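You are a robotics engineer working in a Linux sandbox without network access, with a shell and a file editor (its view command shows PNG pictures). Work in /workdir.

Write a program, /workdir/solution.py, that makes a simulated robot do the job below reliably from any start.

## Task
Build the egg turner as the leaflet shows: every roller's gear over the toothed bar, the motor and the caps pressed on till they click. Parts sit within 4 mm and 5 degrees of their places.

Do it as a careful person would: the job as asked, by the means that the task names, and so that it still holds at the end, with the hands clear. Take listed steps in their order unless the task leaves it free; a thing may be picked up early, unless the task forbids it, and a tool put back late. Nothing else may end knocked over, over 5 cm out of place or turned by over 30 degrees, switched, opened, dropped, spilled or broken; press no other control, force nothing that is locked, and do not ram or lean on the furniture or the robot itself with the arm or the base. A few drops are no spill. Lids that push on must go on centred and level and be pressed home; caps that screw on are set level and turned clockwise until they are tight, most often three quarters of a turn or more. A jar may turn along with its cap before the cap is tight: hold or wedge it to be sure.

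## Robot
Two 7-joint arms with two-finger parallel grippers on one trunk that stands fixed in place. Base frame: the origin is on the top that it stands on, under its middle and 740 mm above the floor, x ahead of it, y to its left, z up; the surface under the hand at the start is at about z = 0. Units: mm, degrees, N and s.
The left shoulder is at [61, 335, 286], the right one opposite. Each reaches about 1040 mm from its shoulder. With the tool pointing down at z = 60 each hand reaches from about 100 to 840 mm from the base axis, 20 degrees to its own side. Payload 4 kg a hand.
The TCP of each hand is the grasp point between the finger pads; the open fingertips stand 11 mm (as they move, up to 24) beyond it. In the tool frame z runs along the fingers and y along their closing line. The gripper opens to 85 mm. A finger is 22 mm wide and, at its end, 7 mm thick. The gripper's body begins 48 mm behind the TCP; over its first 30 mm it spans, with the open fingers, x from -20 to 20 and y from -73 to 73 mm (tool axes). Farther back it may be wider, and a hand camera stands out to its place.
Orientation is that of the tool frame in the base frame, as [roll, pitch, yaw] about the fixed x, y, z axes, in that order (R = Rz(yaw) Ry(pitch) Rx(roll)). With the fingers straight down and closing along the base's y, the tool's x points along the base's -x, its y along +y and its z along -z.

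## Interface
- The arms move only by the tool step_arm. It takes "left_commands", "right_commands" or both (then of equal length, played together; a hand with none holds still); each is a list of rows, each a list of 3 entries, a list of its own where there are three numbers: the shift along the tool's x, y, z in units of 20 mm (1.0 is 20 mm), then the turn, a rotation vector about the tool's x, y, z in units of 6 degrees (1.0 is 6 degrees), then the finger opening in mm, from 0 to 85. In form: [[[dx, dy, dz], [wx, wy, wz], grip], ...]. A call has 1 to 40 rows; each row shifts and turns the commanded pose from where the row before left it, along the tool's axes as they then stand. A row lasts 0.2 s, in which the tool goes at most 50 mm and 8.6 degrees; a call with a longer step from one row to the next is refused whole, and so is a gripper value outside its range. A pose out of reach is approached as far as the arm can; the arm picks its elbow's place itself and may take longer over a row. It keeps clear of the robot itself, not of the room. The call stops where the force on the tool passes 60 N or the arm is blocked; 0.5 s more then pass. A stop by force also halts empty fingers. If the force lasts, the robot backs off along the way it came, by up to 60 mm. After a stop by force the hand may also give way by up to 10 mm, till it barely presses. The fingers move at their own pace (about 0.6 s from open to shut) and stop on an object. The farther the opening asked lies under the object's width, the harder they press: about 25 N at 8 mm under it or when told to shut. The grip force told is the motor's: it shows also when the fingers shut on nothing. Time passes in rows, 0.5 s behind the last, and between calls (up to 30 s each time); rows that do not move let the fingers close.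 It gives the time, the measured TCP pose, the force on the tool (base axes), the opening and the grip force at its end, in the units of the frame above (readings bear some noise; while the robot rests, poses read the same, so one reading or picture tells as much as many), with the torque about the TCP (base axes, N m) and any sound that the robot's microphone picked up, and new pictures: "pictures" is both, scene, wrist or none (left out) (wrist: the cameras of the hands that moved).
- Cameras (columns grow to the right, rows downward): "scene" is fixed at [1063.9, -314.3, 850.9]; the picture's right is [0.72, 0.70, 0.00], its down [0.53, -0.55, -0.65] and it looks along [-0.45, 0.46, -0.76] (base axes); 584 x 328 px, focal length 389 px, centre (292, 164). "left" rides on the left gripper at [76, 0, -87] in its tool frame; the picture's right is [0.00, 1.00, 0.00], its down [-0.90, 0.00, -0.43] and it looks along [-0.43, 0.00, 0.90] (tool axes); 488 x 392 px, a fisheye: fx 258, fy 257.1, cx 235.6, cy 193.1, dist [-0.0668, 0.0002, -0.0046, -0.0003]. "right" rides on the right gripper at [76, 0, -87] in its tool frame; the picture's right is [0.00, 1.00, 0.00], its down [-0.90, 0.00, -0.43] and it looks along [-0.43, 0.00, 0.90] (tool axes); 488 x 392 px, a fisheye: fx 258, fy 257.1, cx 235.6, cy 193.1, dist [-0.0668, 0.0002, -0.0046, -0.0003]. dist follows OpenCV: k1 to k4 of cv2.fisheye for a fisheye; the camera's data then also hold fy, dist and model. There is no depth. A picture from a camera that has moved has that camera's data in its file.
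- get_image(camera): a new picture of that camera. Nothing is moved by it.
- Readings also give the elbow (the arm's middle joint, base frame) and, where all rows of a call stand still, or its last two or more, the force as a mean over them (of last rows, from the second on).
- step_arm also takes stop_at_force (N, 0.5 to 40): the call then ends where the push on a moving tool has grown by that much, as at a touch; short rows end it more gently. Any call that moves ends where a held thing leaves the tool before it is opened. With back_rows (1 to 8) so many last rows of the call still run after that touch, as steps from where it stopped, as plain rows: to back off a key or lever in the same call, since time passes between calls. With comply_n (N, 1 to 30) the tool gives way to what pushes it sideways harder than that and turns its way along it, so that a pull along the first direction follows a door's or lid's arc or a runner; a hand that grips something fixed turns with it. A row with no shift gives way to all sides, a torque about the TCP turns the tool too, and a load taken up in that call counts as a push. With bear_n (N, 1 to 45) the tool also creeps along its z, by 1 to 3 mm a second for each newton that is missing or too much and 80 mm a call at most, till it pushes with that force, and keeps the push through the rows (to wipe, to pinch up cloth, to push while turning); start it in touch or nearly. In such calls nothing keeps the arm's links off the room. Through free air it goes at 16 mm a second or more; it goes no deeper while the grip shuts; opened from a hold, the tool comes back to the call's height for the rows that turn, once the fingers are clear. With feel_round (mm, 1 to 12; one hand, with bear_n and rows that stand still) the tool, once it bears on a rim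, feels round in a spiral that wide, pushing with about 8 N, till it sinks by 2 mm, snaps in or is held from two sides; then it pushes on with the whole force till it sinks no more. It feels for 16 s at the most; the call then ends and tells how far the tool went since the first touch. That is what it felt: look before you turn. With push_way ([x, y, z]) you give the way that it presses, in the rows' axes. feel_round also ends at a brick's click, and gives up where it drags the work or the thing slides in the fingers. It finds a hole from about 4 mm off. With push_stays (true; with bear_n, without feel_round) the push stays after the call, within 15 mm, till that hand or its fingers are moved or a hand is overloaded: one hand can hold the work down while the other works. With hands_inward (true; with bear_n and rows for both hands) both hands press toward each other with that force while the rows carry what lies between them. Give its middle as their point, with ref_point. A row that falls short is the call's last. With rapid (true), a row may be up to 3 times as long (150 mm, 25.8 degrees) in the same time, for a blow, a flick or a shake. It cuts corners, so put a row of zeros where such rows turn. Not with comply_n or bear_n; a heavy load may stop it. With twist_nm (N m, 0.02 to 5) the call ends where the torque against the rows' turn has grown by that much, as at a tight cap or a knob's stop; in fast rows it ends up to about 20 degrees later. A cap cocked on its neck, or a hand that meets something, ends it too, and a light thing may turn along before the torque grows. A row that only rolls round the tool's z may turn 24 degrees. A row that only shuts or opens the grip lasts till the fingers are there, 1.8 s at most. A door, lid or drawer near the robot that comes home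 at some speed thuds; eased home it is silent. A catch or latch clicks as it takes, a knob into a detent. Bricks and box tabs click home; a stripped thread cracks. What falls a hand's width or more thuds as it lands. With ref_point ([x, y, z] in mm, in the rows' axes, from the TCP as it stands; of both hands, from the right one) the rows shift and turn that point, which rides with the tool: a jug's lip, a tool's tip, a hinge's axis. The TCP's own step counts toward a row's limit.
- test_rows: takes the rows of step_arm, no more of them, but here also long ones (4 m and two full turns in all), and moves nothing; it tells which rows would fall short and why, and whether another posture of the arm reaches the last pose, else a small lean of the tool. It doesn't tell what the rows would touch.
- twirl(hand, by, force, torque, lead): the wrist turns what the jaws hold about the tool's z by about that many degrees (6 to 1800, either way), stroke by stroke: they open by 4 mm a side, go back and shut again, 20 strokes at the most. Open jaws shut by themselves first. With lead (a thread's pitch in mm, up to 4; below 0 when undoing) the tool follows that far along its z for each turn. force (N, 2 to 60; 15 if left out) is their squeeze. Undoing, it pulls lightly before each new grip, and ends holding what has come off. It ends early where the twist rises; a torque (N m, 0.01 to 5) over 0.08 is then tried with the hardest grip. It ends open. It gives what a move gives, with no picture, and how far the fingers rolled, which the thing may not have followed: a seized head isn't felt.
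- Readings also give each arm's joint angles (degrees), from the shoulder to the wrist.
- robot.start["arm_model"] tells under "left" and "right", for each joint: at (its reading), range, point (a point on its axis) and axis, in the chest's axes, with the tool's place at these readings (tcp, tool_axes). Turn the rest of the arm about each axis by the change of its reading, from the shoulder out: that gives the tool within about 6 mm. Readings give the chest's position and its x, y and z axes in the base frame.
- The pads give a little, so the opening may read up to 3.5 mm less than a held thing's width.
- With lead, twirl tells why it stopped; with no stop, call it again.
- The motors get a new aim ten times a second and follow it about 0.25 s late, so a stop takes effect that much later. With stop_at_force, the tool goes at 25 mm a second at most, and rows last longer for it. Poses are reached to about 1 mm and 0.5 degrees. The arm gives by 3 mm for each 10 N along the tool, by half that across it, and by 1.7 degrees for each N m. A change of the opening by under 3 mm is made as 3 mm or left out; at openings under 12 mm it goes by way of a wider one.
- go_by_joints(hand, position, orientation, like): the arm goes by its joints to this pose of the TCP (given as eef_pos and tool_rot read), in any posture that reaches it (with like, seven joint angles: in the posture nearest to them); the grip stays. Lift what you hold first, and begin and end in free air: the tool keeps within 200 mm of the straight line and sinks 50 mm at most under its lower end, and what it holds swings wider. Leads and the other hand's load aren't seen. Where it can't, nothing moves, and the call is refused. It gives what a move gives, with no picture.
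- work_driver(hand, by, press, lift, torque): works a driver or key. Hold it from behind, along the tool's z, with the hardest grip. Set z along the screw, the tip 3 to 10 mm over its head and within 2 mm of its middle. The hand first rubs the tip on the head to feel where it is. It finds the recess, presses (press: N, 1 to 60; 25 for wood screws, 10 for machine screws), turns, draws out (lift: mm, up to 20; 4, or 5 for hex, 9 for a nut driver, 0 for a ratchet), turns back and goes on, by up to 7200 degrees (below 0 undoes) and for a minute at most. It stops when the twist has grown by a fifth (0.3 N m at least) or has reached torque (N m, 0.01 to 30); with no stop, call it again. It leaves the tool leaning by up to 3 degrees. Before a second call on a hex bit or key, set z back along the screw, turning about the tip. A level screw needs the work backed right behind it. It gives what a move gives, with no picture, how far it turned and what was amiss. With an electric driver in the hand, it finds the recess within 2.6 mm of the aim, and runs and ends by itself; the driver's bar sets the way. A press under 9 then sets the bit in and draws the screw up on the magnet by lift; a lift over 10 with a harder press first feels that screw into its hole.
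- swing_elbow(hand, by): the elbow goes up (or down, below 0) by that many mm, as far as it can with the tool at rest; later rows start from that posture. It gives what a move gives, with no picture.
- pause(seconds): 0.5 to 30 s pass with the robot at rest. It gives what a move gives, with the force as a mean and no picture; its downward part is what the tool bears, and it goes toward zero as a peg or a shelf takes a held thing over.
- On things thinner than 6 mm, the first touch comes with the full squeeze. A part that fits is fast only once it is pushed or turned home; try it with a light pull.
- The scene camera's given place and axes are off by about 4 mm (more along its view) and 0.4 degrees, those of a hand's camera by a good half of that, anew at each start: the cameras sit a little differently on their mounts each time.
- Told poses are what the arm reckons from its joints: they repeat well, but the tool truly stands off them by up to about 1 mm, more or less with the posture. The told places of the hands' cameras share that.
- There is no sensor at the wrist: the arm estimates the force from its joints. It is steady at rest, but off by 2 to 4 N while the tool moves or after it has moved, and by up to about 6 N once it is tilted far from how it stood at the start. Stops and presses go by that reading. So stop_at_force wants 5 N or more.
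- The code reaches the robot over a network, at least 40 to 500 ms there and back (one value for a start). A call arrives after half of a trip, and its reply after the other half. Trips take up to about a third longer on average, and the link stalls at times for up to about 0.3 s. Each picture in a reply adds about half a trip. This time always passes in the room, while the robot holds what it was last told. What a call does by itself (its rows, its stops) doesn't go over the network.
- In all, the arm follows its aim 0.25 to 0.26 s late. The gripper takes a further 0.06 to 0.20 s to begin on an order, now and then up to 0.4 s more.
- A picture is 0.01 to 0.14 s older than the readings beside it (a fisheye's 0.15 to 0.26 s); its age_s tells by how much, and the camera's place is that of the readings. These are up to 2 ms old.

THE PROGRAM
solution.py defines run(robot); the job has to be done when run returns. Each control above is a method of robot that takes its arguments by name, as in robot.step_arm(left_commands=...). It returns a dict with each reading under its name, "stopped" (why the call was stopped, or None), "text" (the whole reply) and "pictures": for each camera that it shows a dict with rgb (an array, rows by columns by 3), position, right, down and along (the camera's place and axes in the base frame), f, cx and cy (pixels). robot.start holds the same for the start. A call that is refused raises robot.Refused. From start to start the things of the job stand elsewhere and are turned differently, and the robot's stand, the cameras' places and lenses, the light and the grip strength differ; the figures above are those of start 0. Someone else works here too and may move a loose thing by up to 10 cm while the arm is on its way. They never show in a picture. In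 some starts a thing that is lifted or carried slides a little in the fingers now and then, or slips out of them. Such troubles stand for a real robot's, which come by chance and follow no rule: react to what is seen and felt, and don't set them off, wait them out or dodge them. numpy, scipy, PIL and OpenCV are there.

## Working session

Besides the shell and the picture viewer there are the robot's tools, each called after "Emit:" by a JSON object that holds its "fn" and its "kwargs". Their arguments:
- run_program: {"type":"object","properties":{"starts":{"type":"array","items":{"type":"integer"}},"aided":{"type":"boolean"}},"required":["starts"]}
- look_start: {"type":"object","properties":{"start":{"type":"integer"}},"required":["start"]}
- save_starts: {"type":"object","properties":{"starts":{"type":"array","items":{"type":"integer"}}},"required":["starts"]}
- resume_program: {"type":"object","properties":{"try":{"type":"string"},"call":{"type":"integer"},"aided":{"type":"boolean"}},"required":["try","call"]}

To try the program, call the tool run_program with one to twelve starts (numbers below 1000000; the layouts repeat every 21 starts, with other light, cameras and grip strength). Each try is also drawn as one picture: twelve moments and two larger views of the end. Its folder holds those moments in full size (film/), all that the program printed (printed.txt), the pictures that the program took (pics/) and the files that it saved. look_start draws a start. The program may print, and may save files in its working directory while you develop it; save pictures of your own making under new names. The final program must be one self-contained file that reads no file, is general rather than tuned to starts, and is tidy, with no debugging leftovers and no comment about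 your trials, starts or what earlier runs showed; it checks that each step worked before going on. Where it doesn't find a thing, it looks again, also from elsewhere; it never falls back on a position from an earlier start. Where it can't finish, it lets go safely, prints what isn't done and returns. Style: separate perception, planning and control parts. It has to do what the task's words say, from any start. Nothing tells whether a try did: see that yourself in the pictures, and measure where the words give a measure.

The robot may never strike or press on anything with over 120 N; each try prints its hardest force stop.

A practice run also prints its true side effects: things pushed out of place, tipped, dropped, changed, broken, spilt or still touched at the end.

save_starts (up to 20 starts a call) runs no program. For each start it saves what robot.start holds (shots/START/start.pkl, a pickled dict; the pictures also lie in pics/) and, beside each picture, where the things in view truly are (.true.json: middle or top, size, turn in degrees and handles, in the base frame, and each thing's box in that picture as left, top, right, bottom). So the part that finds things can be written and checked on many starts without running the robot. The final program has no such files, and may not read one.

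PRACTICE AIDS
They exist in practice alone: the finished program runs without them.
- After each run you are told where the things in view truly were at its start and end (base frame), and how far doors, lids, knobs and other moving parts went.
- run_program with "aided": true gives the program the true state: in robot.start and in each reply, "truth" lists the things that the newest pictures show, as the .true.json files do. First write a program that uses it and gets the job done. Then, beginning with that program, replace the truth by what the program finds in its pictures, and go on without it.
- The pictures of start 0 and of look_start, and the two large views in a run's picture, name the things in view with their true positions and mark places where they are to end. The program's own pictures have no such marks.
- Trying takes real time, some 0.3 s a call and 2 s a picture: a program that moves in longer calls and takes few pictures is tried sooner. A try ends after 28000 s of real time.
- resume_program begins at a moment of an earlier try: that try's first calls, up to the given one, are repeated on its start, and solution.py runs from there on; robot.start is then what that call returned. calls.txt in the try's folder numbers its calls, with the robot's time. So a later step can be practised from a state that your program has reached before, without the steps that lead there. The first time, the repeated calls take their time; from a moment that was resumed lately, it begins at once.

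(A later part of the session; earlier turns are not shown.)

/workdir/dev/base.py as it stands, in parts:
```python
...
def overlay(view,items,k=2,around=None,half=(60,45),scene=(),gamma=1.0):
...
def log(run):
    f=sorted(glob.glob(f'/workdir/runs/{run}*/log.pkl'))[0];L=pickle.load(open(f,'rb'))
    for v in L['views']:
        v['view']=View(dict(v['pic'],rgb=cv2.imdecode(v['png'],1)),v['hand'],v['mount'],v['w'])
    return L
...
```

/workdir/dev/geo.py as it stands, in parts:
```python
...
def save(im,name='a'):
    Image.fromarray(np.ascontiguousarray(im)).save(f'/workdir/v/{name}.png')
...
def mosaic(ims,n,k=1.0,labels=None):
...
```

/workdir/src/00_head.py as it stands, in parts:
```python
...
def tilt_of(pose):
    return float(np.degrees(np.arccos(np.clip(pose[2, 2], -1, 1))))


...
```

View /workdir/v/a.png

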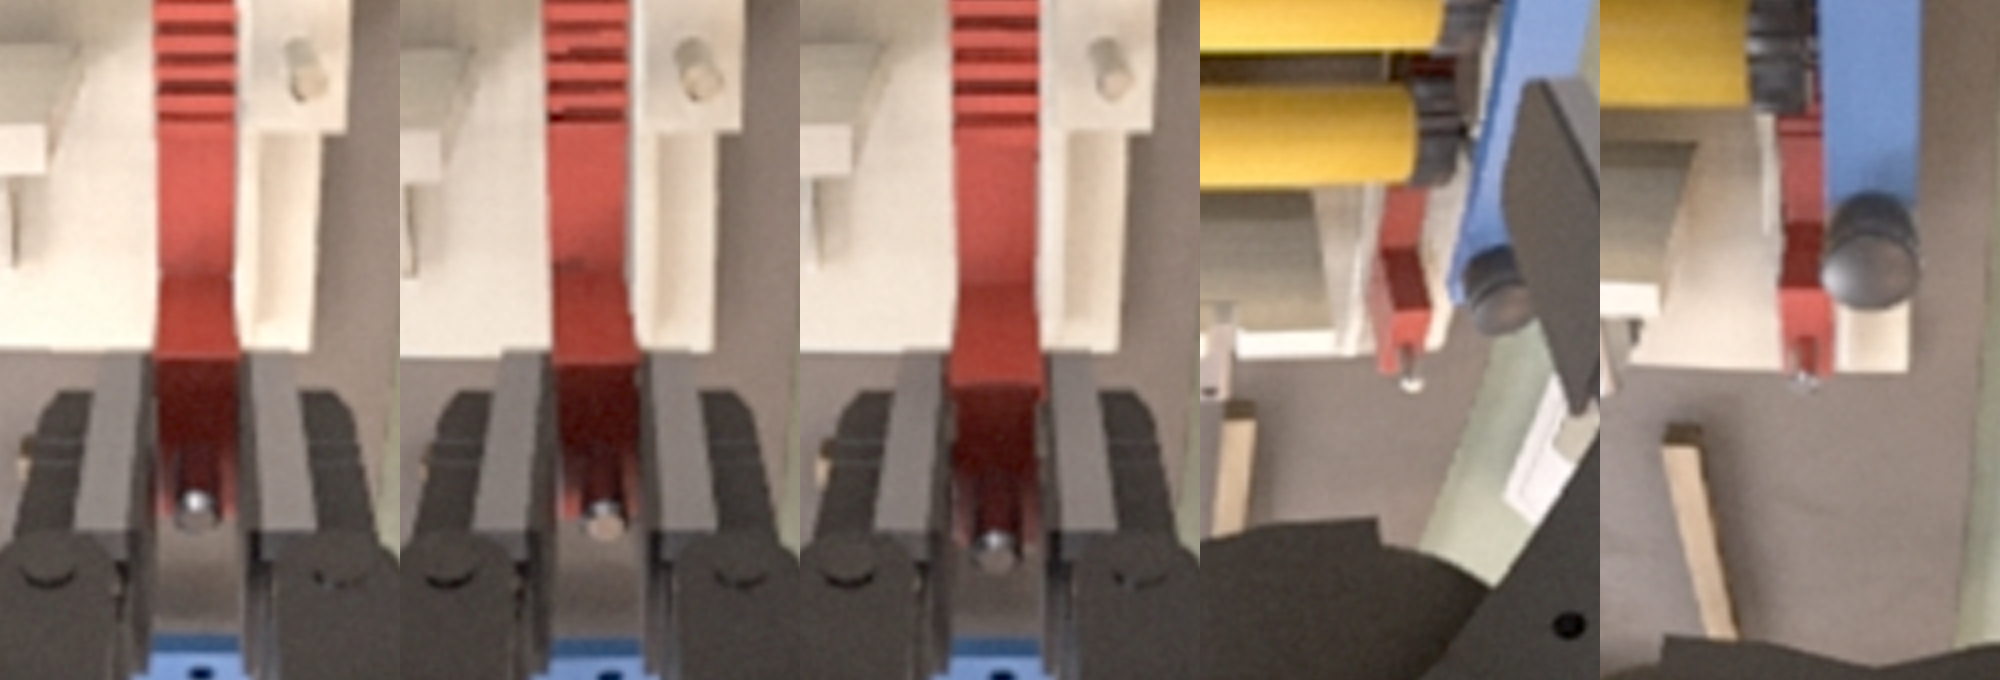

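View /workdir/v/b.png

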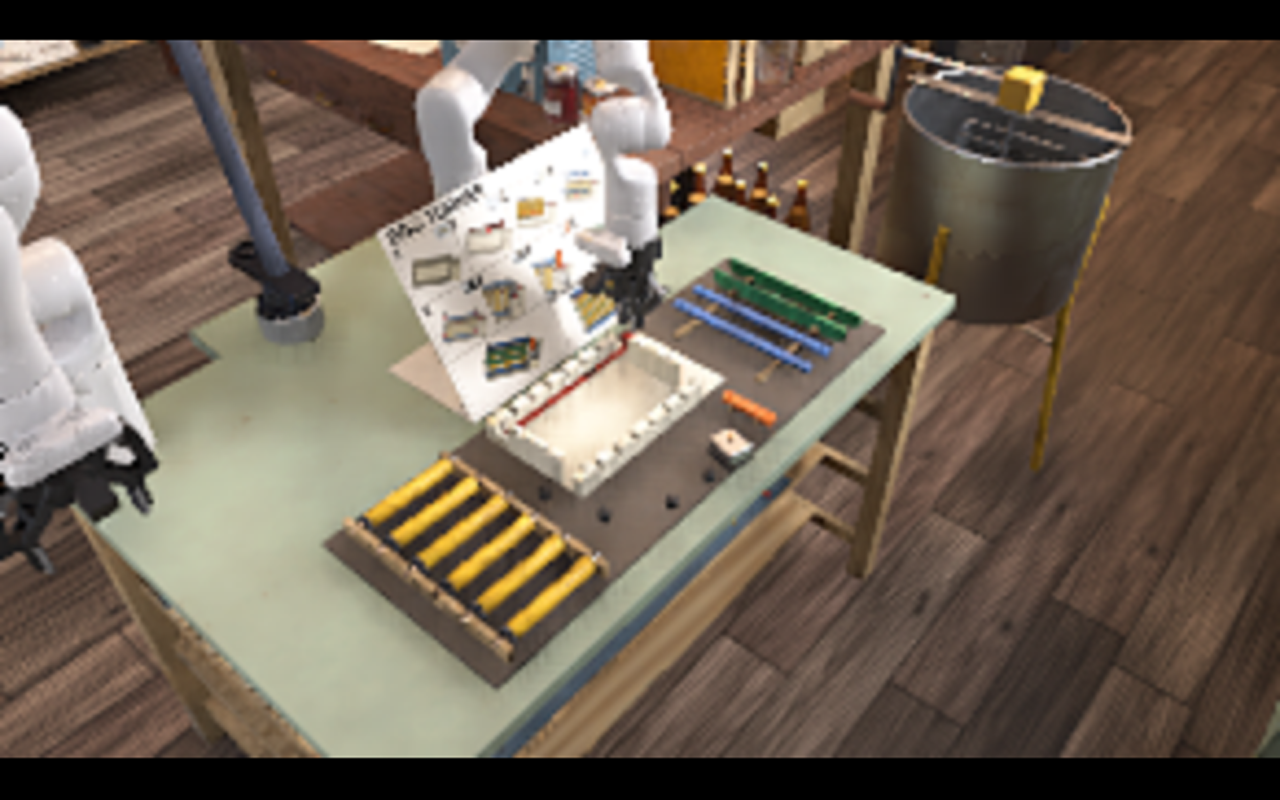

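```bash
cd /workdir/dev; cat >> base.py <<'E'
def jumps(L,least=6):
    "things whose true place changed between the views that show them"
    last={}
    for i,v in enumerate(L['views']):
        for t in v['truth'] or []:
            c=np.array(t.get('centre',t.get('top')));k=t['name']
            if k in last and np.linalg.norm(c-last[k][1])>least: yield i,v['who'][0],k,last[k][0],last[k][1],c,t.get('yaw'),t.get('tilt')
            last[k]=(i,c)
E
cat > t.py <<'E'
from base import *
for st in (3,10):
    L=log('012_start%d'%st)
    print(st,[t['name'] for t in L['views'][1]['truth']])
    for j in jumps(L):
        if 'cap' in j[2] or j[1] not in ('line_up','insert','check'): print('  ',*j)
E
python t.py; sed -n 40,66p ../runs/012_start3/printed.txt | grep -v "^  "; sed -n 48,76p ../runs/012_start10/printed.txt | grep -v "^  "
```

```text
3 ['toothed bar', 'egg roller', 'egg roller', 'egg roller', 'egg roller', 'egg roller', 'egg roller', 'keeper strip', 'lane divider', 'keeper strip', 'lane divider', 'drive arm', 'push cap', 'push cap', 'push cap', 'push cap']
   0 get_ready egg roller 0 [ 760. -185.   26.] [ 708. -185.   26.] 180.0 11
   0 get_ready egg roller 0 [ 708. -185.   26.] [ 656. -185.   26.] 180.0 11
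   0 get_ready egg roller 0 [ 656. -185.   26.] [ 604. -185.   26.] 180.0 11
   0 get_ready egg roller 0 [ 604. -185.   26.] [ 552. -185.   26.] 180.0 11
   0 get_ready egg roller 0 [ 552. -185.   26.] [ 500. -185.   26.] 180.0 11
   0 get_ready keeper strip 0 [630. 380.  23.] [630. 432.  23.] 180.0 0
   0 get_ready lane divider 0 [630. 482.  24.] [630. 528.  24.] 180.0 0
   0 get_ready push cap 0 [765. -63.  17.] [780. 156.  17.] 160.0 0
   0 get_ready push cap 0 [780. 156.  17.] [723. -20.  17.] -63.0 0
   0 get_ready push cap 0 [723. -20.  17.] [759. 292.  17.] -76.0 0
   1 get_ready egg roller 0 [ 500. -185.   26.] [ 760. -185.   26.] 180.0 11
   1 get_ready egg roller 1 [ 760. -185.   26.] [ 708. -185.   26.] 180.0 11
   1 get_ready egg roller 1 [ 708. -185.   26.] [ 656. -185.   26.] 180.0 11
   1 get_ready egg roller 1 [ 656. -185.   26.] [ 604. -185.   26.] 180.0 11
   1 get_ready egg roller 1 [ 604. -185.   26.] [ 552. -185.   26.] 180.0 11
   1 get_ready egg roller 1 [ 552. -185.   26.] [ 500. -185.   26.] 180.0 11
   1 get_ready keeper strip 0 [630. 432.  23.] [630. 380.  23.] 180.0 0
   1 get_ready lane divider 0 [630. 528.  24.] [630. 482.  24.] 180.0 0
   1 get_ready keeper strip 1 [630. 380.  23.] [630. 432.  23.] 180.0 0
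   1 get_ready lane divider 1 [630. 482.  24.] [630. 528.  24.] 180.0 0
   1 get_ready push cap 0 [759. 292.  17.] [765. -63.  17.] -17.0 0
   1 get_ready push cap 1 [765. -63.  17.] [780. 156.  17.] 160.0 0
   1 get_ready push cap 1 [780. 156.  17.] [723. -20.  17.] -63.0 0
   1 get_ready push cap 1 [723. -20.  17.] [759. 292.  17.] -76.0 0
   2 calibrate egg roller 1 [ 500. -185.   26.] [ 760. -185.   26.] 180.0 11
   2 calibrate egg roller 2 [ 760. -185.   26.] [ 708. -185.   26.] 180.0 11
   2 calibrate egg roller 2 [ 708. -185.   26.] [ 656. -185.   26.] 180.0 11
   2 calibrate egg roller 2 [ 656. -185.   26.] [ 604. -185.   26.] 180.0 11
   2 calibrate egg roller 2 [ 604. -185.   26.] [ 552. -185.   26.] 180.0 11
   2 calibrate egg roller 2 [ 552. -185.   26.] [ 500. -185.   26.] 180.0 11
   2 calibrate keeper strip 1 [630. 432.  23.] [630. 380.  23.] 180.0 0
   2 calibrate lane divider 1 [630. 528.  24.] [630. 482.  24.] 180.0 0
   2 calibrate keeper strip 2 [630. 380.  23.] [630. 432.  23.] 180.0 0
   2 calibrate lane divider 2 [630. 482.  24.] [630. 528.  24.] 180.0 0
   2 calibrate push cap 1 [759. 292.  17.] [765. -63.  17.] -17.0 0
   2 calibrate push cap 2 [765. -63.  17.] [780. 156.  17.] 160.0 0
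   2 calibrate push cap 2 [780. 156.  17.] [723. -20.  17.] -63.0 0
   2 calibrate push cap 2 [723. -20.  17.] [759. 292.  17.] -76.0 0
   3 calibrate egg roller 2 [ 500. -185.   26.] [ 760. -185.   26.] 180.0 11
   3 calibrate egg roller 3 [ 760. -185.   26.] [ 708. -185.   26.] 180.0 11
   3 calibrate egg roller 3 [ 708. -185.   26.] [ 656. -185.   26.] 180.0 11
   3 calibrate egg roller 3 [ 656. -185.   26.] [ 604. -185.   26.] 180.0 11
   3 calibrate egg roller 3 [ 604. -185.   26.] [ 552. -185.   26.] 180.0 11
   3 calibrate egg roller 3 [ 552. -185.   26.] [ 500. -185.   26.] 180.0 11
   3 calibrate keeper strip 2 [630. 432.  23.] [630. 380.  23.] 180.0 0
   3 calibrate lane divider 2 [630. 528.  24.] [630. 482.  24.] 180.0 0
   3 calibrate keeper strip 3 [630. 380.  23.] [630. 432.  23.] 180.0 0
   3 calibrate lane divider 3 [630. 482.  24.] [630. 528.  24.] 180.0 0
   3 calibrate push cap 2 [759. 292.  17.] [765. -63.  17.] -17.0 0
   3 calibrate push cap 3 [765. -63.  17.] [780. 156.  17.] 160.0 0
   3 calibrate push cap 3 [780. 156.  17.] [723. -20.  17.] -63.0 0
   3 calibrate push cap 3 [723. -20.  17.] [759. 292.  17.] -76.0 0
   4 calibrate egg roller 3 [ 500. -185.   26.] [ 760. -185.   26.] 180.0 11
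   4 calibrate egg roller 4 [ 760. -185.   26.] [ 708. -185.   26.] 180.0 11
   4 calibrate egg roller 4 [ 708. -185.   26.] [ 656. -185.   26.] 180.0 11
   4 calibrate egg roller 4 [ 656. -185.   26.] [ 604. -185.   26.] 180.0 11
   4 calibrate egg roller 4 [ 604. -185.   26.] [ 552. -185.   26.] 180.0 11
   4 calibrate egg roller 4 [ 552. -185.   26.] [ 500. -185.   26.] 180.0 11
   4 calibrate keeper strip 3 [630. 432.  23.] [630. 380.  23.] 180.0 0
   4 calibrate lane divider 3 [630. 528.  24.] [630. 482.  24.] 180.0 0
   4 calibrate keeper strip 4 [630. 380.  23.] [630. 432.  23.] 180.0 0
   4 calibrate lane divider 4 [630. 482.  24.] [630. 528.  24.] 180.0 0
   4 calibrate push cap 3 [759. 292.  17.] [765. -63.  17.] -17.0 0
   4 calibrate push cap 4 [765. -63.  17.] [780. 156.  17.] 160.0 0
   4 calibrate push cap 4 [780. 156.  17.] [723. -20.  17.] -63.0 0
   4 calibrate push cap 4 [723. -20.  17.] [759. 292.  17.] -76.0 0
   5 calibrate egg roller 4 [ 500. -185.   26.] [ 760. -185.   26.] 180.0 11
   5 calibrate egg roller 5 [ 760. -185.   26.] [ 708. -185.   26.] 180.0 11
   5 calibrate egg roller 5 [ 708. -185.   26.] [ 656. -185.   26.] 180.0 11
   5 calibrate egg roller 5 [ 656. -185.   26.] [ 604. -185.   26.] 180.0 11
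   5 calibrate egg roller 5 [ 604. -185.   26.] [ 552. -185.   26.] 180.0 11
   5 calibrate egg roller 5 [ 552. -185.   26.] [ 500. -185.   26.] 180.0 11
   5 calibrate keeper strip 4 [630. 432.  23.] [630. 380.  23.] 180.0 0
   5 calibrate lane divider 4 [630. 528.  24.] [630. 482.  24.] 180.0 0
   5 calibrate keeper strip 5 [630. 380.  23.] [630. 432.  23.] 180.0 0
   5 calibrate lane divider 5 [630. 482.  24.] [630. 528.  24.] 180.0 0
   5 calibrate push cap 4 [759. 292.  17.] [765. -63.  17.] -17.0 0
   5 calibrate push cap 5 [765. -63.  17.] [780. 156.  17.] 160.0 0
   5 calibrate push cap 5 [780. 156.  17.] [723. -20.  17.] -63.0 0
   5 calibrate push cap 5 [723. -20.  17.] [759. 292.  17.] -76.0 0
   6 get_ready egg roller 5 [ 500. -185.   26.] [ 760. -185.   26.] 180.0 11
   6 get_ready egg roller 6 [ 760. -185.   26.] [ 708. -185.   26.] 180.0 11
   6 get_ready egg roller 6 [ 708. -185.   26.] [ 656. -185.   26.] 180.0 11
   6 get_ready egg roller 6 [ 656. -185.   26.] [ 604. -185.   26.] 180.0 11
   6 get_ready egg roller 6 [ 604. -185.   26.] [ 552. -185.   26.] 180.0 11
   6 get_ready egg roller 6 [ 552. -185.   26.] [ 500. -185.   26.] 180.0 11
   6 get_ready keeper strip 5 [630. 432.  23.] [630. 380.  23.] 180.0 0
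   6 get_ready lane divider 5 [630. 528.  24.] [630. 482.  24.] 180.0 0
   6 get_ready keeper strip 6 [630. 380.  23.] [630. 432.  23.] 180.0 0
   6 get_ready lane divider 6 [630. 482.  24.] [630. 528.  24.] 180.0 0
   6 get_ready push cap 5 [759. 292.  17.] [765. -63.  17.] -17.0 0
   6 get_ready push cap 6 [765. -63.  17.] [780. 156.  17.] 160.0 0
   6 get_ready push cap 6 [780. 156.  17.] [723. -20.  17.] -63.0 0
   6 get_ready push cap 6 [723. -20.  17.] [759. 292.  17.] -76.0 0
   7 get_ready egg roller 6 [ 500. -185.   26.] [ 760. -185.   26.] 180.0 11
   7 get_ready egg roller 7 [ 760. -185.   26.] [ 708. -185.   26.] 180.0 11
   7 get_ready egg roller 7 [ 708. -185.   26.] [ 656. -185.   26.] 180.0 11
   7 get_ready egg roller 7 [ 656. -185.   26.] [ 604. -185.   26.] 180.0 11
   7 get_ready egg roller 7 [ 604. -185.   26.] [ 552. -185.   26.] 180.0 11
   7 get_ready egg roller 7 [ 552. -185.   26.] [ 500. -185.   26.] 180.0 11
   7 get_ready keeper strip 6 [630. 432.  23.] [630. 380.  23.] 180.0 0
   7 get_ready lane divider 6 [630. 528.  24.] [630. 482.  24.] 180.0 0
   7 get_ready keeper strip 7 [630. 380.  23.] [630. 432.  23.] 180.0 0
   7 get_ready lane divider 7 [630. 482.  24.] [630. 528.  24.] 180.0 0
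   7 get_ready push cap 6 [759. 292.  17.] [765. -63.  17.] -17.0 0
   7 get_ready push cap 7 [765. -63.  17.] [780. 156.  17.] 160.0 0
   7 get_ready push cap 7 [780. 156.  17.] [723. -20.  17.] -63.0 0
   7 get_ready push cap 7 [723. -20.  17.] [759. 292.  17.] -76.0 0
   8 calibrate egg roller 7 [ 500. -185.   26.] [ 760. -185.   26.] 180.0 11
   8 calibrate egg roller 8 [ 760. -185.   26.] [ 708. -185.   26.] 180.0 11
   8 calibrate egg roller 8 [ 708. -185.   26.] [ 656. -185.   26.] 180.0 11
   8 calibrate egg roller 8 [ 656. -185.   26.] [ 604. -185.   26.] 180.0 11
   8 calibrate egg roller 8 [ 604. -185.   26.] [ 552. -185.   26.] 180.0 11
   8 calibrate egg roller 8 [ 552. -185.   26.] [ 500. -185.   26.] 180.0 11
   8 calibrate keeper strip 7 [630. 432.  23.] [630. 380.  23.] 180.0 0
   8 calibrate lane divider 7 [630. 528.  24.] [630. 482.  24.] 180.0 0
   8 calibrate keeper strip 8 [630. 380.  23.] [630. 432.  23.] 180.0 0
   8 calibrate lane divider 8 [630. 482.  24.] [630. 528.  24.] 180.0 0
   8 calibrate push cap 7 [759. 292.  17.] [765. -63.  17.] -17.0 0
   8 calibrate push cap 8 [765. -63.  17.] [780. 156.  17.] 160.0 0
   8 calibrate push cap 8 [780. 156.  17.] [723. -20.  17.] -63.0 0
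   8 calibrate push cap 8 [723. -20.  17.] [759. 292.  17.] -76.0 0
   9 calibrate egg roller 8 [ 500. -185.   26.] [ 760. -185.   26.] 180.0 11
   9 calibrate egg roller 9 [ 760. -185.   26.] [ 708. -185.   26.] 180.0 11
   9 calibrate egg roller 9 [ 708. -185.   26.] [ 656. -185.   26.] 180.0 11
   9 calibrate egg roller 9 [ 656. -185.   26.] [ 604. -185.   26.] 180.0 11
   9 calibrate egg roller 9 [ 604. -185.   26.] [ 552. -185.   26.] 180.0 11
   9 calibrate egg roller 9 [ 552. -185.   26.] [ 500. -185.   26.] 180.0 11
   9 calibrate keeper strip 8 [630. 432.  23.] [630. 380.  23.] 180.0 0
   9 calibrate lane divider 8 [630. 528.  24.] [630. 482.  24.] 180.0 0
   9 calibrate keeper strip 9 [630. 380.  23.] [630. 432.  23.] 180.0 0
   9 calibrate lane divider 9 [630. 482.  24.] [630. 528.  24.] 180.0 0
   9 calibrate push cap 8 [759. 292.  17.] [765. -63.  17.] -17.0 0
   9 calibrate push cap 9 [765. -63.  17.] [780. 156.  17.] 160.0 0
   9 calibrate push cap 9 [780. 156.  17.] [723. -20.  17.] -63.0 0
   9 calibrate push cap 9 [723. -20.  17.] [759. 292.  17.] -76.0 0
   10 calibrate egg roller 9 [ 500. -185.   26.] [ 760. -185.   26.] 180.0 11
   10 calibrate egg roller 10 [ 760. -185.   26.] [ 708. -185.   26.] 180.0 11
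   10 calibrate egg roller 10 [ 708. -185.   26.] [ 656. -185.   26.] 180.0 11
   10 calibrate egg roller 10 [ 656. -185.   26.] [ 604. -185.   26.] 180.0 11
   10 calibrate egg roller 10 [ 604. -185.   26.] [ 552. -185.   26.] 180.0 11
   10 calibrate egg roller 10 [ 552. -185.   26.] [ 500. -185.   26.] 180.0 11
   10 calibrate keeper strip 9 [630. 432.  23.] [630. 380.  23.] 180.0 0
   10 calibrate lane divider 9 [630. 528.  24.] [630. 482.  24.] 180.0 0
   10 calibrate keeper strip 10 [630. 380.  23.] [630. 432.  23.] 180.0 0
   10 calibrate lane divider 10 [630. 482.  24.] [630. 528.  24.] 180.0 0
   10 calibrate push cap 9 [759. 292.  17.] [765. -63.  17.] -17.0 0
   10 calibrate push cap 10 [765. -63.  17.] [780. 156.  17.] 160.0 0
   10 calibrate push cap 10 [780. 156.  17.] [723. -20.  17.] -63.0 0
   10 calibrate push cap 10 [723. -20.  17.] [759. 292.  17.] -76.0 0
   11 calibrate egg roller 10 [ 500. -185.   26.] [ 760. -185.   26.] 180.0 11
   11 calibrate egg roller 11 [ 760. -185.   26.] [ 708. -185.   26.] 180.0 11
   11 calibrate egg roller 11 [ 708. -185.   26.] [ 656. -185.   26.] 180.0 11
   11 calibrate egg roller 11 [ 656. -185.   26.] [ 604. -185.   26.] 180.0 11
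   11 calibrate egg roller 11 [ 604. -185.   26.] [ 552. -185.   26.] 180.0 11
   11 calibrate egg roller 11 [ 552. -185.   26.] [ 500. -185.   26.] 180.0 11
   11 calibrate keeper strip 10 [630. 432.  23.] [630. 380.  23.] 180.0 0
   11 calibrate lane divider 10 [630. 528.  24.] [630. 482.  24.] 180.0 0
   11 calibrate keeper strip 11 [630. 380.  23.] [630. 432.  23.] 180.0 0
   11 calibrate lane divider 11 [630. 482.  24.] [630. 528.  24.] 180.0 0
   11 calibrate push cap 10 [759. 292.  17.] [765. -63.  17.] -17.0 0
   11 calibrate push cap 11 [765. -63.  17.] [780. 156.  17.] 160.0 0
   11 calibrate push cap 11 [780. 156.  17.] [723. -20.  17.] -63.0 0
   11 calibrate push cap 11 [723. -20.  17.] [759. 292.  17.] -76.0 0
   12 examine egg roller 11 [ 500. -185.   26.] [ 760. -185.   26.] 180.0 11
   12 examine egg roller 12 [ 760. -185.   26.] [ 708. -185.   26.] 180.0 11
   12 examine egg roller 12 [ 708. -185.   26.] [ 656. -185.   26.] 180.0 11
   12 examine egg roller 12 [ 656. -185.   26.] [ 604. -185.   26.] 180.0 11
   12 examine egg roller 12 [ 604. -185.   26.] [ 552. -185.   26.] 180.0 11
   12 examine egg roller 12 [ 552. -185.   26.] [ 500. -185.   26.] 180.0 11
   12 examine keeper strip 11 [630. 432.  23.] [630. 380.  23.] 180.0 0
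   12 examine lane divider 11 [630. 528.  24.] [630. 482.  24.] 180.0 0
   12 examine keeper strip 12 [630. 380.  23.] [630. 432.  23.] 180.0 0
   12 examine lane divider 12 [630. 482.  24.] [630. 528.  24.] 180.0 0
   12 examine push cap 11 [759. 292.  17.] [765. -63.  17.] -17.0 0
   12 examine push cap 12 [765. -63.  17.] [780. 156.  17.] 160.0 0
   12 examine push cap 12 [780. 156.  17.] [723. -20.  17.] -63.0 0
   12 examine push cap 12 [723. -20.  17.] [759. 292.  17.] -76.0 0
   13 examine egg roller 12 [ 500. -185.   26.] [ 760. -185.   26.] 180.0 11
   13 examine egg roller 13 [ 760. -185.   26.] [ 708. -185.   26.] 180.0 11
   13 examine egg roller 13 [ 708. -185.   26.] [ 656. -185.   26.] 180.0 11
   13 examine egg roller 13 [ 656. -185.   26.] [ 604. -185.   26.] 180.0 11
   13 examine egg roller 13 [ 604. -185.   26.] [ 552. -185.   26.] 180.0 11
   13 examine egg roller 13 [ 552. -185.   26.] [ 500. -185.   26.] 180.0 11
   13 examine keeper strip 12 [630. 432.  23.] [630. 380.  23.] 180.0 0
   13 examine lane divider 12 [630. 528.  24.] [630. 482.  24.] 180.0 0
   13 examine keeper strip 13 [630. 380.  23.] [630. 432.  23.] 180.0 0
   13 examine lane divider 13 [630. 482.  24.] [630. 528.  24.] 180.0 0
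   13 examine push cap 12 [759. 292.  17.] [765. -63.  17.] -17.0 0
   13 examine push cap 13 [765. -63.  17.] [780. 156.  17.] 160.0 0
   13 examine push cap 13 [780. 156.  17.] [723. -20.  17.] -63.0 0
   13 examine push cap 13 [723. -20.  17.] [759. 292.  17.] -76.0 0
   14 pick egg roller 13 [ 500. -185.   26.] [ 760. -185.   26.] 180.0 11
   14 pick egg roller 14 [ 760. -185.   26.] [ 708. -185.   26.] 180.0 11
   14 pick egg roller 14 [ 708. -185.   26.] [ 656. -185.   26.] 180.0 11
   14 pick egg roller 14 [ 656. -185.   26.] [ 604. -185.   26.] 180.0 11
   14 pick egg roller 14 [ 604. -185.   26.] [ 552. -185.   26.] 180.0 11
   14 pick egg roller 14 [ 552. -185.   26.] [ 500. -185.   26.] 180.0 11
   14 pick keeper strip 13 [630. 432.  23.] [630. 380.  23.] 180.0 0
   14 pick lane divider 13 [630. 528.  24.] [630. 482.  24.] 180.0 0
   14 pick keeper strip 14 [630. 380.  23.] [630. 432.  23.] 180.0 0
   14 pick lane divider 14 [630. 482.  24.] [630. 528.  24.] 180.0 0
< truncated lines 204-2210 >
...y egg roller 92 [531. 204.  33.] [531. 168.  33.] 90.0 11
   92 survey keeper strip 91 [613. 149.  47.] [449. 150.  47.] 90.0 0
   92 survey lane divider 91 [580. 578.  24.] [580. 532.  24.] 180.0 0
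   92 survey keeper strip 92 [449. 150.  47.] [613. 149.  47.] 90.0 0
   92 survey lane divider 92 [580. 532.  24.] [580. 578.  24.] 180.0 0
   92 survey push cap 91 [448. 267.  59.] [448.  33.  59.] -41.0 0
   92 survey push cap 92 [448.  33.  59.] [739. -10.  17.] -24.0 0
   92 survey push cap 92 [739. -10.  17.] [612. 267.  59.] -178.0 0
   92 survey push cap 92 [612. 267.  59.] [448. 267.  59.] 86.0 0
   93 survey egg roller 92 [531. 168.  33.] [531.  60.  33.] 90.0 11
   93 survey egg roller 93 [531.  60.  33.] [531.  96.  33.] 90.0 11
   93 survey egg roller 93 [531.  96.  33.] [531. 132.  33.] 90.0 11
   93 survey egg roller 93 [531. 132.  33.] [532. 240.  33.] 90.0 11
   93 survey egg roller 93 [532. 240.  33.] [531. 204.  33.] 90.0 11
   93 survey egg roller 93 [531. 204.  33.] [531. 168.  33.] 90.0 11
   93 survey keeper strip 92 [613. 149.  47.] [449. 150.  47.] 90.0 0
   93 survey lane divider 92 [580. 578.  24.] [580. 532.  24.] 180.0 0
   93 survey keeper strip 93 [449. 150.  47.] [613. 149.  47.] 90.0 0
   93 survey lane divider 93 [580. 532.  24.] [580. 578.  24.] 180.0 0
   93 survey push cap 92 [448. 267.  59.] [448.  33.  59.] -41.0 0
   93 survey push cap 93 [448.  33.  59.] [739. -10.  17.] -24.0 0
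   93 survey push cap 93 [739. -10.  17.] [612. 267.  59.] -178.0 0
   93 survey push cap 93 [612. 267.  59.] [448. 267.  59.] 86.0 0
   94 survey egg roller 93 [531. 168.  33.] [531.  60.  33.] 90.0 11
   94 survey egg roller 94 [531.  60.  33.] [531.  96.  33.] 90.0 11
   94 survey egg roller 94 [531.  96.  33.] [531. 132.  33.] 90.0 11
   94 survey egg roller 94 [531. 132.  33.] [532. 240.  33.] 90.0 11
   94 survey egg roller 94 [532. 240.  33.] [531. 204.  33.] 90.0 11
   94 survey egg roller 94 [531. 204.  33.] [531. 168.  33.] 90.0 11
   94 survey keeper strip 93 [613. 149.  47.] [449. 150.  47.] 90.0 0
   94 survey lane divider 93 [580. 578.  24.] [580. 532.  24.] 180.0 0
   94 survey keeper strip 94 [449. 150.  47.] [613. 149.  47.] 90.0 0
   94 survey lane divider 94 [580. 532.  24.] [580. 578.  24.] 180.0 0
   94 survey push cap 93 [448. 267.  59.] [448.  33.  59.] -41.0 0
   94 survey push cap 94 [448.  33.  59.] [739. -10.  17.] -24.0 0
   94 survey push cap 94 [739. -10.  17.] [612. 267.  59.] -178.0 0
   94 survey push cap 94 [612. 267.  59.] [448. 267.  59.] 86.0 0
   95 survey egg roller 94 [531. 168.  33.] [531.  60.  33.] 90.0 11
   95 survey egg roller 95 [531.  60.  33.] [531.  96.  33.] 90.0 11
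   95 survey egg roller 95 [531.  96.  33.] [531. 132.  33.] 90.0 11
   95 survey egg roller 95 [531. 132.  33.] [532. 240.  33.] 90.0 11
   95 survey egg roller 95 [532. 240.  33.] [531. 204.  33.] 90.0 11
   95 survey egg roller 95 [531. 204.  33.] [531. 168.  33.] 90.0 11
   95 survey keeper strip 94 [613. 149.  47.] [449. 150.  47.] 90.0 0
   95 survey lane divider 94 [580. 578.  24.] [580. 532.  24.] 180.0 0
   95 survey keeper strip 95 [449. 150.  47.] [613. 149.  47.] 90.0 0
   95 survey lane divider 95 [580. 532.  24.] [580. 578.  24.] 180.0 0
   95 survey push cap 94 [448. 267.  59.] [448.  33.  59.] -41.0 0
   95 survey push cap 95 [448.  33.  59.] [739. -10.  17.] -24.0 0
   95 survey push cap 95 [739. -10.  17.] [612. 267.  59.] -178.0 0
   95 survey push cap 95 [612. 267.  59.] [448. 267.  59.] 86.0 0
   96 examine egg roller 95 [531. 168.  33.] [531.  60.  33.] 90.0 11
   96 examine egg roller 96 [531.  60.  33.] [531.  96.  33.] 90.0 11
   96 examine egg roller 96 [531.  96.  33.] [531. 132.  33.] 90.0 11
   96 examine egg roller 96 [531. 132.  33.] [532. 240.  33.] 90.0 11
   96 examine egg roller 96 [532. 240.  33.] [531. 204.  33.] 90.0 11
   96 examine egg roller 96 [531. 204.  33.] [531. 168.  33.] 90.0 11
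   96 examine keeper strip 95 [613. 149.  47.] [449. 150.  47.] 90.0 0
   96 examine lane divider 95 [580. 578.  24.] [580. 532.  24.] 180.0 0
   96 examine keeper strip 96 [449. 150.  47.] [613. 149.  47.] 90.0 0
   96 examine lane divider 96 [580. 532.  24.] [580. 578.  24.] 180.0 0
   96 examine push cap 95 [448. 267.  59.] [448.  33.  59.] -41.0 0
   96 examine push cap 96 [448.  33.  59.] [739. -10.  17.] -24.0 0
   96 examine push cap 96 [739. -10.  17.] [612. 267.  59.] -178.0 0
   96 examine push cap 96 [612. 267.  59.] [448. 267.  59.] 86.0 0
   97 examine egg roller 96 [531. 168.  33.] [531.  60.  33.] 90.0 11
   97 examine egg roller 97 [531.  60.  33.] [531.  96.  33.] 90.0 11
   97 examine egg roller 97 [531.  96.  33.] [531. 132.  33.] 90.0 11
   97 examine egg roller 97 [531. 132.  33.] [532. 240.  33.] 90.0 11
   97 examine egg roller 97 [532. 240.  33.] [531. 204.  33.] 90.0 11
   97 examine egg roller 97 [531. 204.  33.] [531. 168.  33.] 90.0 11
   97 examine keeper strip 96 [613. 149.  47.] [449. 150.  47.] 90.0 0
   97 examine lane divider 96 [580. 578.  24.] [580. 532.  24.] 180.0 0
   97 examine keeper strip 97 [449. 150.  47.] [613. 149.  47.] 90.0 0
   97 examine lane divider 97 [580. 532.  24.] [580. 578.  24.] 180.0 0
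   97 examine push cap 96 [448. 267.  59.] [448.  33.  59.] -41.0 0
   97 examine push cap 97 [448.  33.  59.] [739. -10.  17.] -24.0 0
   97 examine push cap 97 [739. -10.  17.] [612. 267.  59.] -178.0 0
   97 examine push cap 97 [612. 267.  59.] [448. 267.  59.] 86.0 0
   98 pick egg roller 97 [531. 168.  33.] [531.  60.  33.] 90.0 11
   98 pick egg roller 98 [531.  60.  33.] [531.  96.  33.] 90.0 11
   98 pick egg roller 98 [531.  96.  33.] [531. 132.  33.] 90.0 11
   98 pick egg roller 98 [531. 132.  33.] [532. 240.  33.] 90.0 11
   98 pick egg roller 98 [532. 240.  33.] [531. 204.  33.] 90.0 11
   98 pick egg roller 98 [531. 204.  33.] [531. 168.  33.] 90.0 11
   98 pick keeper strip 97 [613. 149.  47.] [449. 150.  47.] 90.0 0
   98 pick lane divider 97 [580. 578.  24.] [580. 532.  24.] 180.0 0
   98 pick keeper strip 98 [449. 150.  47.] [613. 149.  47.] 90.0 0
   98 pick lane divider 98 [580. 532.  24.] [580. 578.  24.] 180.0 0
   98 pick push cap 97 [448. 267.  59.] [448.  33.  59.] -41.0 0
   98 pick push cap 98 [448.  33.  59.] [739. -10.  17.] -24.0 0
   98 pick push cap 98 [739. -10.  17.] [612. 267.  59.] -178.0 0
   98 pick push cap 98 [612. 267.  59.] [448. 267.  59.] 86.0 0
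   99 line_up push cap 98 [448. 267.  59.] [448.  33.  59.] -41.0 0
   99 line_up push cap 99 [448.  33.  59.] [612.  32.  86.] -54.0 0
   99 line_up push cap 99 [612.  32.  86.] [612. 267.  59.] -178.0 0
   99 line_up push cap 99 [612. 267.  59.] [448. 267.  59.] 86.0 0
   100 check push cap 99 [448. 267.  59.] [450.  33.  59.] -40.0 0
   100 check push cap 100 [450.  33.  59.] [614.  34.  59.] -55.0 0
   100 check push cap 100 [614.  34.  59.] [613. 268.  59.] -178.0 0
   100 check push cap 100 [613. 268.  59.] [449. 267.  59.] 86.0 0
   101 examine egg roller 100 [532. 169.  33.] [533.  60.  33.] 90.0 11
   101 examine egg roller 101 [533.  60.  33.] [532.  97.  33.] 90.0 11
   101 examine egg roller 101 [532.  97.  33.] [532. 132.  33.] 90.0 11
   101 examine egg roller 101 [532. 132.  33.] [532. 241.  33.] 90.0 11
   101 examine egg roller 101 [532. 241.  33.] [532. 205.  33.] 90.0 11
   101 examine egg roller 101 [532. 205.  33.] [532. 169.  33.] 90.0 11
   101 examine keeper strip 100 [614. 150.  47.] [450. 150.  47.] 90.0 0
   101 examine lane divider 100 [580. 578.  24.] [580. 532.  24.] 180.0 0
   101 examine keeper strip 101 [450. 150.  47.] [614. 150.  47.] 90.0 0
   101 examine lane divider 101 [580. 532.  24.] [580. 578.  24.] 180.0 0
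   101 examine push cap 100 [449. 267.  59.] [450.  33.  59.] -40.0 0
   101 examine push cap 101 [450.  33.  59.] [614.  34.  59.] -55.0 0
   101 examine push cap 101 [614.  34.  59.] [613. 268.  59.] -178.0 0
   101 examine push cap 101 [613. 268.  59.] [449. 267.  59.] 86.0 0
   102 examine egg roller 101 [532. 169.  33.] [533.  60.  33.] 90.0 11
   102 examine egg roller 102 [533.  60.  33.] [532.  97.  33.] 90.0 11
   102 examine egg roller 102 [532.  97.  33.] [532. 132.  33.] 90.0 11
   102 examine egg roller 102 [532. 132.  33.] [532. 241.  33.] 90.0 11
   102 examine egg roller 102 [532. 241.  33.] [532. 205.  33.] 90.0 11
   102 examine egg roller 102 [532. 205.  33.] [532. 169.  33.] 90.0 11
   102 examine keeper strip 101 [614. 150.  47.] [450. 150.  47.] 90.0 0
   102 examine lane divider 101 [580. 578.  24.] [580. 532.  24.] 180.0 0
   102 examine keeper strip 102 [450. 150.  47.] [614. 150.  47.] 90.0 0
   102 examine lane divider 102 [580. 532.  24.] [580. 578.  24.] 180.0 0
   102 examine push cap 101 [449. 267.  59.] [450.  33.  59.] -40.0 0
   102 examine push cap 102 [450.  33.  59.] [614.  34.  59.] -55.0 0
   102 examine push cap 102 [614.  34.  59.] [613. 268.  59.] -178.0 0
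   102 examine push cap 102 [613. 268.  59.] [449. 267.  59.] 86.0 0
   103 pick egg roller 102 [532. 169.  33.] [533.  60.  33.] 90.0 11
   103 pick egg roller 103 [533.  60.  33.] [532.  97.  33.] 90.0 11
   103 pick egg roller 103 [532.  97.  33.] [532. 132.  33.] 90.0 11
   103 pick egg roller 103 [532. 132.  33.] [532. 241.  33.] 90.0 11
   103 pick egg roller 103 [532. 241.  33.] [532. 205.  33.] 90.0 11
   103 pick egg roller 103 [532. 205.  33.] [532. 169.  33.] 90.0 11
   103 pick keeper strip 102 [614. 150.  47.] [450. 150.  47.] 90.0 0
   103 pick lane divider 102 [580. 578.  24.] [580. 532.  24.] 180.0 0
   103 pick keeper strip 103 [450. 150.  47.] [614. 150.  47.] 90.0 0
   103 pick lane divider 103 [580. 532.  24.] [580. 578.  24.] 180.0 0
   103 pick push cap 102 [449. 267.  59.] [450.  33.  59.] -40.0 0
   103 pick push cap 103 [450.  33.  59.] [614.  34.  59.] -55.0 0
   103 pick push cap 103 [614.  34.  59.] [613. 268.  59.] -178.0 0
   103 pick push cap 103 [613. 268.  59.] [449. 267.  59.] 86.0 0
   104 examine egg roller 103 [532. 169.  33.] [533.  60.  33.] 90.0 11
   104 examine egg roller 104 [533.  60.  33.] [532.  97.  33.] 90.0 11
   104 examine egg roller 104 [532.  97.  33.] [532. 132.  33.] 90.0 11
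   104 examine egg roller 104 [532. 132.  33.] [532. 241.  33.] 90.0 11
   104 examine egg roller 104 [532. 241.  33.] [532. 205.  33.] 90.0 11
   104 examine egg roller 104 [532. 205.  33.] [532. 169.  33.] 90.0 11
   104 examine keeper strip 103 [614. 150.  47.] [450. 150.  47.] 90.0 0
   104 examine lane divider 103 [580. 578.  24.] [580. 532.  24.] 180.0 0
   104 examine keeper strip 104 [450. 150.  47.] [614. 150.  47.] 90.0 0
   104 examine lane divider 104 [580. 532.  24.] [580. 578.  24.] 180.0 0
   104 examine push cap 103 [449. 267.  59.] [450.  33.  59.] -40.0 0
   104 examine push cap 104 [450.  33.  59.] [614.  34.  59.] -55.0 0
   104 examine push cap 104 [614.  34.  59.] [613. 268.  59.] -178.0 0
   104 examine push cap 104 [613. 268.  59.] [449. 267.  59.] 86.0 0
   105 examine egg roller 104 [532. 169.  33.] [533.  60.  33.] 90.0 11
   105 examine egg roller 105 [533.  60.  33.] [532.  97.  33.] 90.0 11
   105 examine egg roller 105 [532.  97.  33.] [532. 132.  33.] 90.0 11
   105 examine egg roller 105 [532. 132.  33.] [532. 241.  33.] 90.0 11
   105 examine egg roller 105 [532. 241.  33.] [532. 205.  33.] 90.0 11
   105 examine egg roller 105 [532. 205.  33.] [532. 169.  33.] 90.0 11
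   105 examine keeper strip 104 [614. 150.  47.] [450. 150.  47.] 90.0 0
   105 examine lane divider 104 [580. 578.  24.] [580. 532.  24.] 180.0 0
   105 examine keeper strip 105 [450. 150.  47.] [614. 150.  47.] 90.0 0
   105 examine lane divider 105 [580. 532.  24.] [580. 578.  24.] 180.0 0
   105 examine push cap 104 [449. 267.  59.] [450.  33.  59.] -40.0 0
   105 examine push cap 105 [450.  33.  59.] [614.  34.  59.] -55.0 0
   105 examine push cap 105 [614.  34.  59.] [613. 268.  59.] -178.0 0
   105 examine push cap 105 [613. 268.  59.] [449. 267.  59.] 86.0 0
   106 pick egg roller 105 [532. 169.  33.] [533.  60.  33.] 90.0 11
   106 pick egg roller 106 [533.  60.  33.] [532.  97.  33.] 90.0 11
   106 pick egg roller 106 [532.  97.  33.] [532. 132.  33.] 90.0 11
   106 pick egg roller 106 [532. 132.  33.] [532. 241.  33.] 90.0 11
   106 pick egg roller 106 [532. 241.  33.] [532. 205.  33.] 90.0 11
   106 pick egg roller 106 [532. 205.  33.] [532. 169.  33.] 90.0 11
   106 pick keeper strip 105 [614. 150.  47.] [450. 150.  47.] 90.0 0
   106 pick lane divider 105 [580. 578.  24.] [580. 532.  24.] 180.0 0
   106 pick keeper strip 106 [450. 150.  47.] [614. 150.  47.] 90.0 0
   106 pick lane divider 106 [580. 532.  24.] [580. 578.  24.] 180.0 0
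   106 pick push cap 105 [449. 267.  59.] [450.  33.  59.] -40.0 0
   106 pick push cap 106 [450.  33.  59.] [614.  34.  59.] -55.0 0
   106 pick push cap 106 [614.  34.  59.] [613. 268.  59.] -178.0 0
   106 pick push cap 106 [613. 268.  59.] [449. 267.  59.] 86.0 0
   107 line_up push cap 106 [449. 267.  59.] [450.  33.  59.] -40.0 0
   107 line_up push cap 107 [450.  33.  59.] [614.  34.  59.] -55.0 0
   107 line_up push cap 107 [614.  34.  59.] [613. 268.  59.] -178.0 0
   107 line_up push cap 107 [613. 268.  59.] [449. 267.  59.] 86.0 0
   108 check push cap 107 [449. 267.  59.] [450.  33.  59.] -40.0 0
   108 check push cap 108 [450.  33.  59.] [614.  34.  59.] -55.0 0
   108 check push cap 108 [614.  34.  59.] [613. 268.  59.] -178.0 0
   108 check push cap 108 [613. 268.  59.] [449. 267.  59.] 86.0 0
   109 check push cap 108 [449. 267.  59.] [450.  33.  59.] -40.0 0
   109 check push cap 109 [450.  33.  59.] [614.  34.  59.] -55.0 0
   109 check push cap 109 [614.  34.  59.] [613. 268.  59.] -178.0 0
   109 check push cap 109 [613. 268.  59.] [449. 267.  59.] 86.0 0
   110 check push cap 109 [449. 267.  59.] [450.  33.  59.] -40.0 0
   110 check push cap 110 [450.  33.  59.] [614.  34.  59.] -55.0 0
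   110 check push cap 110 [614.  34.  59.] [613. 268.  59.] -178.0 0
   110 check push cap 110 [613. 268.  59.] [449. 267.  59.] 86.0 0
[c131 v62 t367] pick left keeper strip cost 0.0 [630. 431.  23.]
Trouble: a cap isn't where it was.
[c146 v69 t403] recover 
[c150 v71 t416] pick left cap cost 1.2 [780. 155.  16.]
[c165 v76 t447] pick left cap cost 1.2 [723. -21.  16.]
Trouble: a cap isn't where it was.
[c181 v82 t485] recover 
[c183 v82 t490] survey 
[c190 v88 t531] pick right cap cost 2.5 [765. -63.  17.]
[c206 v93 t568] pick left cap cost 1.2 [759. 291.  16.]
[c160 v73 t423] pick left cap cost 0.0 [635. -22.  17.]
Trouble: a cap isn't where it was.
[c179 v81 t477] recover 
[c184 v83 t494] pick left cap cost 2.2 [751. 182.   9.]
[c189 v84 t505] set_down 
[c195 v86 t520] pick left cap cost 3.1 [581. 400.  17.]
[c200 v87 t529] set_down 
[c206 v89 t548] pick left cap cost 0.0 [579. 398.  16.]
[c219 v92 t574] survey 
[c226 v98 t615] pick right cap cost 1.2 [739. -10.  17.]
[c242 v103 t654] pick left motor cost 1.2 [745. 119.   8.]
[c247 v104 t664] set_down 
[c253 v106 t679] pick left motor cost 0.0 [ 550. -121.    8.]
```

```bash
cd /workdir/dev; python - <<'E'
s=open('base.py').read();s=s[:s.index('def jumps')]
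s+='''def tru(v,word): return [(np.array(t.get('centre',t.get('top'))).astype(int).tolist(),t.get('tilt')) for t in v['truth'] or [] if word in t['name']]
def bel(v,word): return [np.round(p[:3,3]).astype(int).tolist()+[round(tilt_of(p))] for n,p in v['state']['loose'] if word in n]
'''
open('base.py','w').write(s)
E
cat > t.py <<'E'
from base import *
for st,idx in ((3,(1,12,66,68,79,81)),(10,(1,7,12,78,80,92))):
    L=log('012_start%d'%st)
    for i in idx:
        v=L['views'][i];print(st,i,v['who'][0],'true',tru(v,'cap'),'\n        mine',bel(v,'cap'))
E
python t.py | cut -c1-200
```

```text
3 1 get_ready true [([765, -63, 17], 0), ([780, 156, 17], 0), ([723, -20, 17], 0), ([759, 292, 17], 0)] 
        mine []
3 12 examine true [([765, -63, 17], 0), ([780, 156, 17], 0), ([723, -20, 17], 0), ([759, 292, 17], 0)] 
        mine [[780, 156, 17, 0], [409, 85, 8, 0], [395, 148, 9, 90], [723, -20, 17, 0]]
3 66 examine true [([765, -63, 17], 0), ([780, 156, 17], 0), ([723, -20, 17], 0), ([759, 292, 17], 0)] 
        mine [[780, 156, 17, 0], [409, 85, 8, 0], [395, 148, 9, 90], [723, -20, 17, 0]]
3 68 examine true [([765, -63, 17], 0), ([780, 156, 17], 0), ([723, -20, 17], 0), ([759, 292, 17], 0)] 
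        mine [[780, 156, 17, 0], [409, 85, 8, 0], [395, 148, 9, 90], [723, -20, 17, 0]]
3 79 examine true [([765, -63, 17], 0), ([499, 217, 59], 0), ([663, 217, 59], 0), ([759, 292, 17], 0)] 
        mine [[395, 148, 9, 90]]
3 81 examine true [([765, -63, 17], 0), ([499, 217, 59], 0), ([663, 217, 59], 0), ([759, 292, 17], 0)] 
        mine [[395, 148, 9, 90]]
10 1 get_ready true [([751, 182, 8], 90), ([739, -10, 17], 0), ([635, -22, 17], 0), ([709, 235, 17], 0)] 
        mine []
10 7 get_ready true [([751, 182, 8], 90), ([739, -10, 17], 0), ([635, -22, 17], 0), ([709, 235, 17], 0)] 
        mine []
10 12 examine true [([751, 182, 8], 90), ([739, -10, 17], 0), ([635, -22, 17], 0), ([709, 235, 17], 0)] 
        mine [[751, 182, 8, 90], [741, -11, 11, 90], [635, -22, 16, 0], [709, 235, 16, 0]]
10 78 examine true [([751, 182, 8], 90), ([739, -10, 17], 0), ([612, 267, 59], 0), ([448, 267, 59], 0)] 
        mine [[751, 182, 8, 90], [786, -135, 8, 90]]
10 80 examine true [([751, 182, 8], 90), ([739, -10, 17], 0), ([612, 267, 59], 0), ([448, 267, 59], 0)] 
        mine [[751, 182, 8, 90], [786, -135, 8, 90]]
10 92 survey true [([448, 33, 59], 0), ([739, -10, 17], 0), ([612, 267, 59], 0), ([448, 267, 59], 0)] 
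        mine []
```

```bash
cd /workdir/dev; cat > t.py <<'E'
from base import *
L=log('012_start10');ims=[];lab=[]
print([(i,L['views'][i]['who'][0],bel(L['views'][i],'cap')) for i in range(71,83)])
for i in (0,1,7,76,77,78,79,80):
    v=L['views'][i]
    for p in ((739,-10,17),(786,-135,8)):
        ims.append(overlay(v['view'],[],k=4,around=p,half=(28,28),gamma=0.7));lab.append('%d'%i)
ims=ims[::2]+ims[1::2];lab=lab[::2]+lab[1::2]
L=log('012_start3')
for i in (0,1,6,7):
  for p in ((409,85,8),(395,148,9)):
    ims.append(overlay(L['views'][i]['view'],[],k=4,around=p,half=(28,28),gamma=0.7));lab.append('%d'%i)
save(mosaic(ims,8,labels=lab))
E
python t.py | cut -c1-1200
```

```text
[(71, 'examine', [[751, 182, 8, 90], [741, -11, 11, 90], [635, -22, 16, 0]]), (72, 'examine', [[751, 182, 8, 90], [741, -11, 11, 90], [635, -22, 16, 0]]), (73, 'pick', [[751, 182, 8, 90], [741, -11, 11, 90], [635, -22, 17, 0]]), (74, 'line_up', [[751, 182, 8, 90], [741, -11, 11, 90]]), (75, 'check', [[751, 182, 8, 90], [741, -11, 11, 90]]), (76, 'examine', [[751, 182, 8, 90], [741, -11, 11, 90]]), (77, 'examine', [[751, 182, 8, 90], [741, -11, 11, 90]]), (78, 'examine', [[751, 182, 8, 90], [786, -135, 8, 90]]), (79, 'examine', [[751, 182, 8, 90], [786, -135, 8, 90]]), (80, 'examine', [[751, 182, 8, 90], [786, -135, 8, 90]]), (81, 'examine', [[751, 182, 8, 90]]), (82, 'examine', [[751, 182, 8, 90]])]
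```

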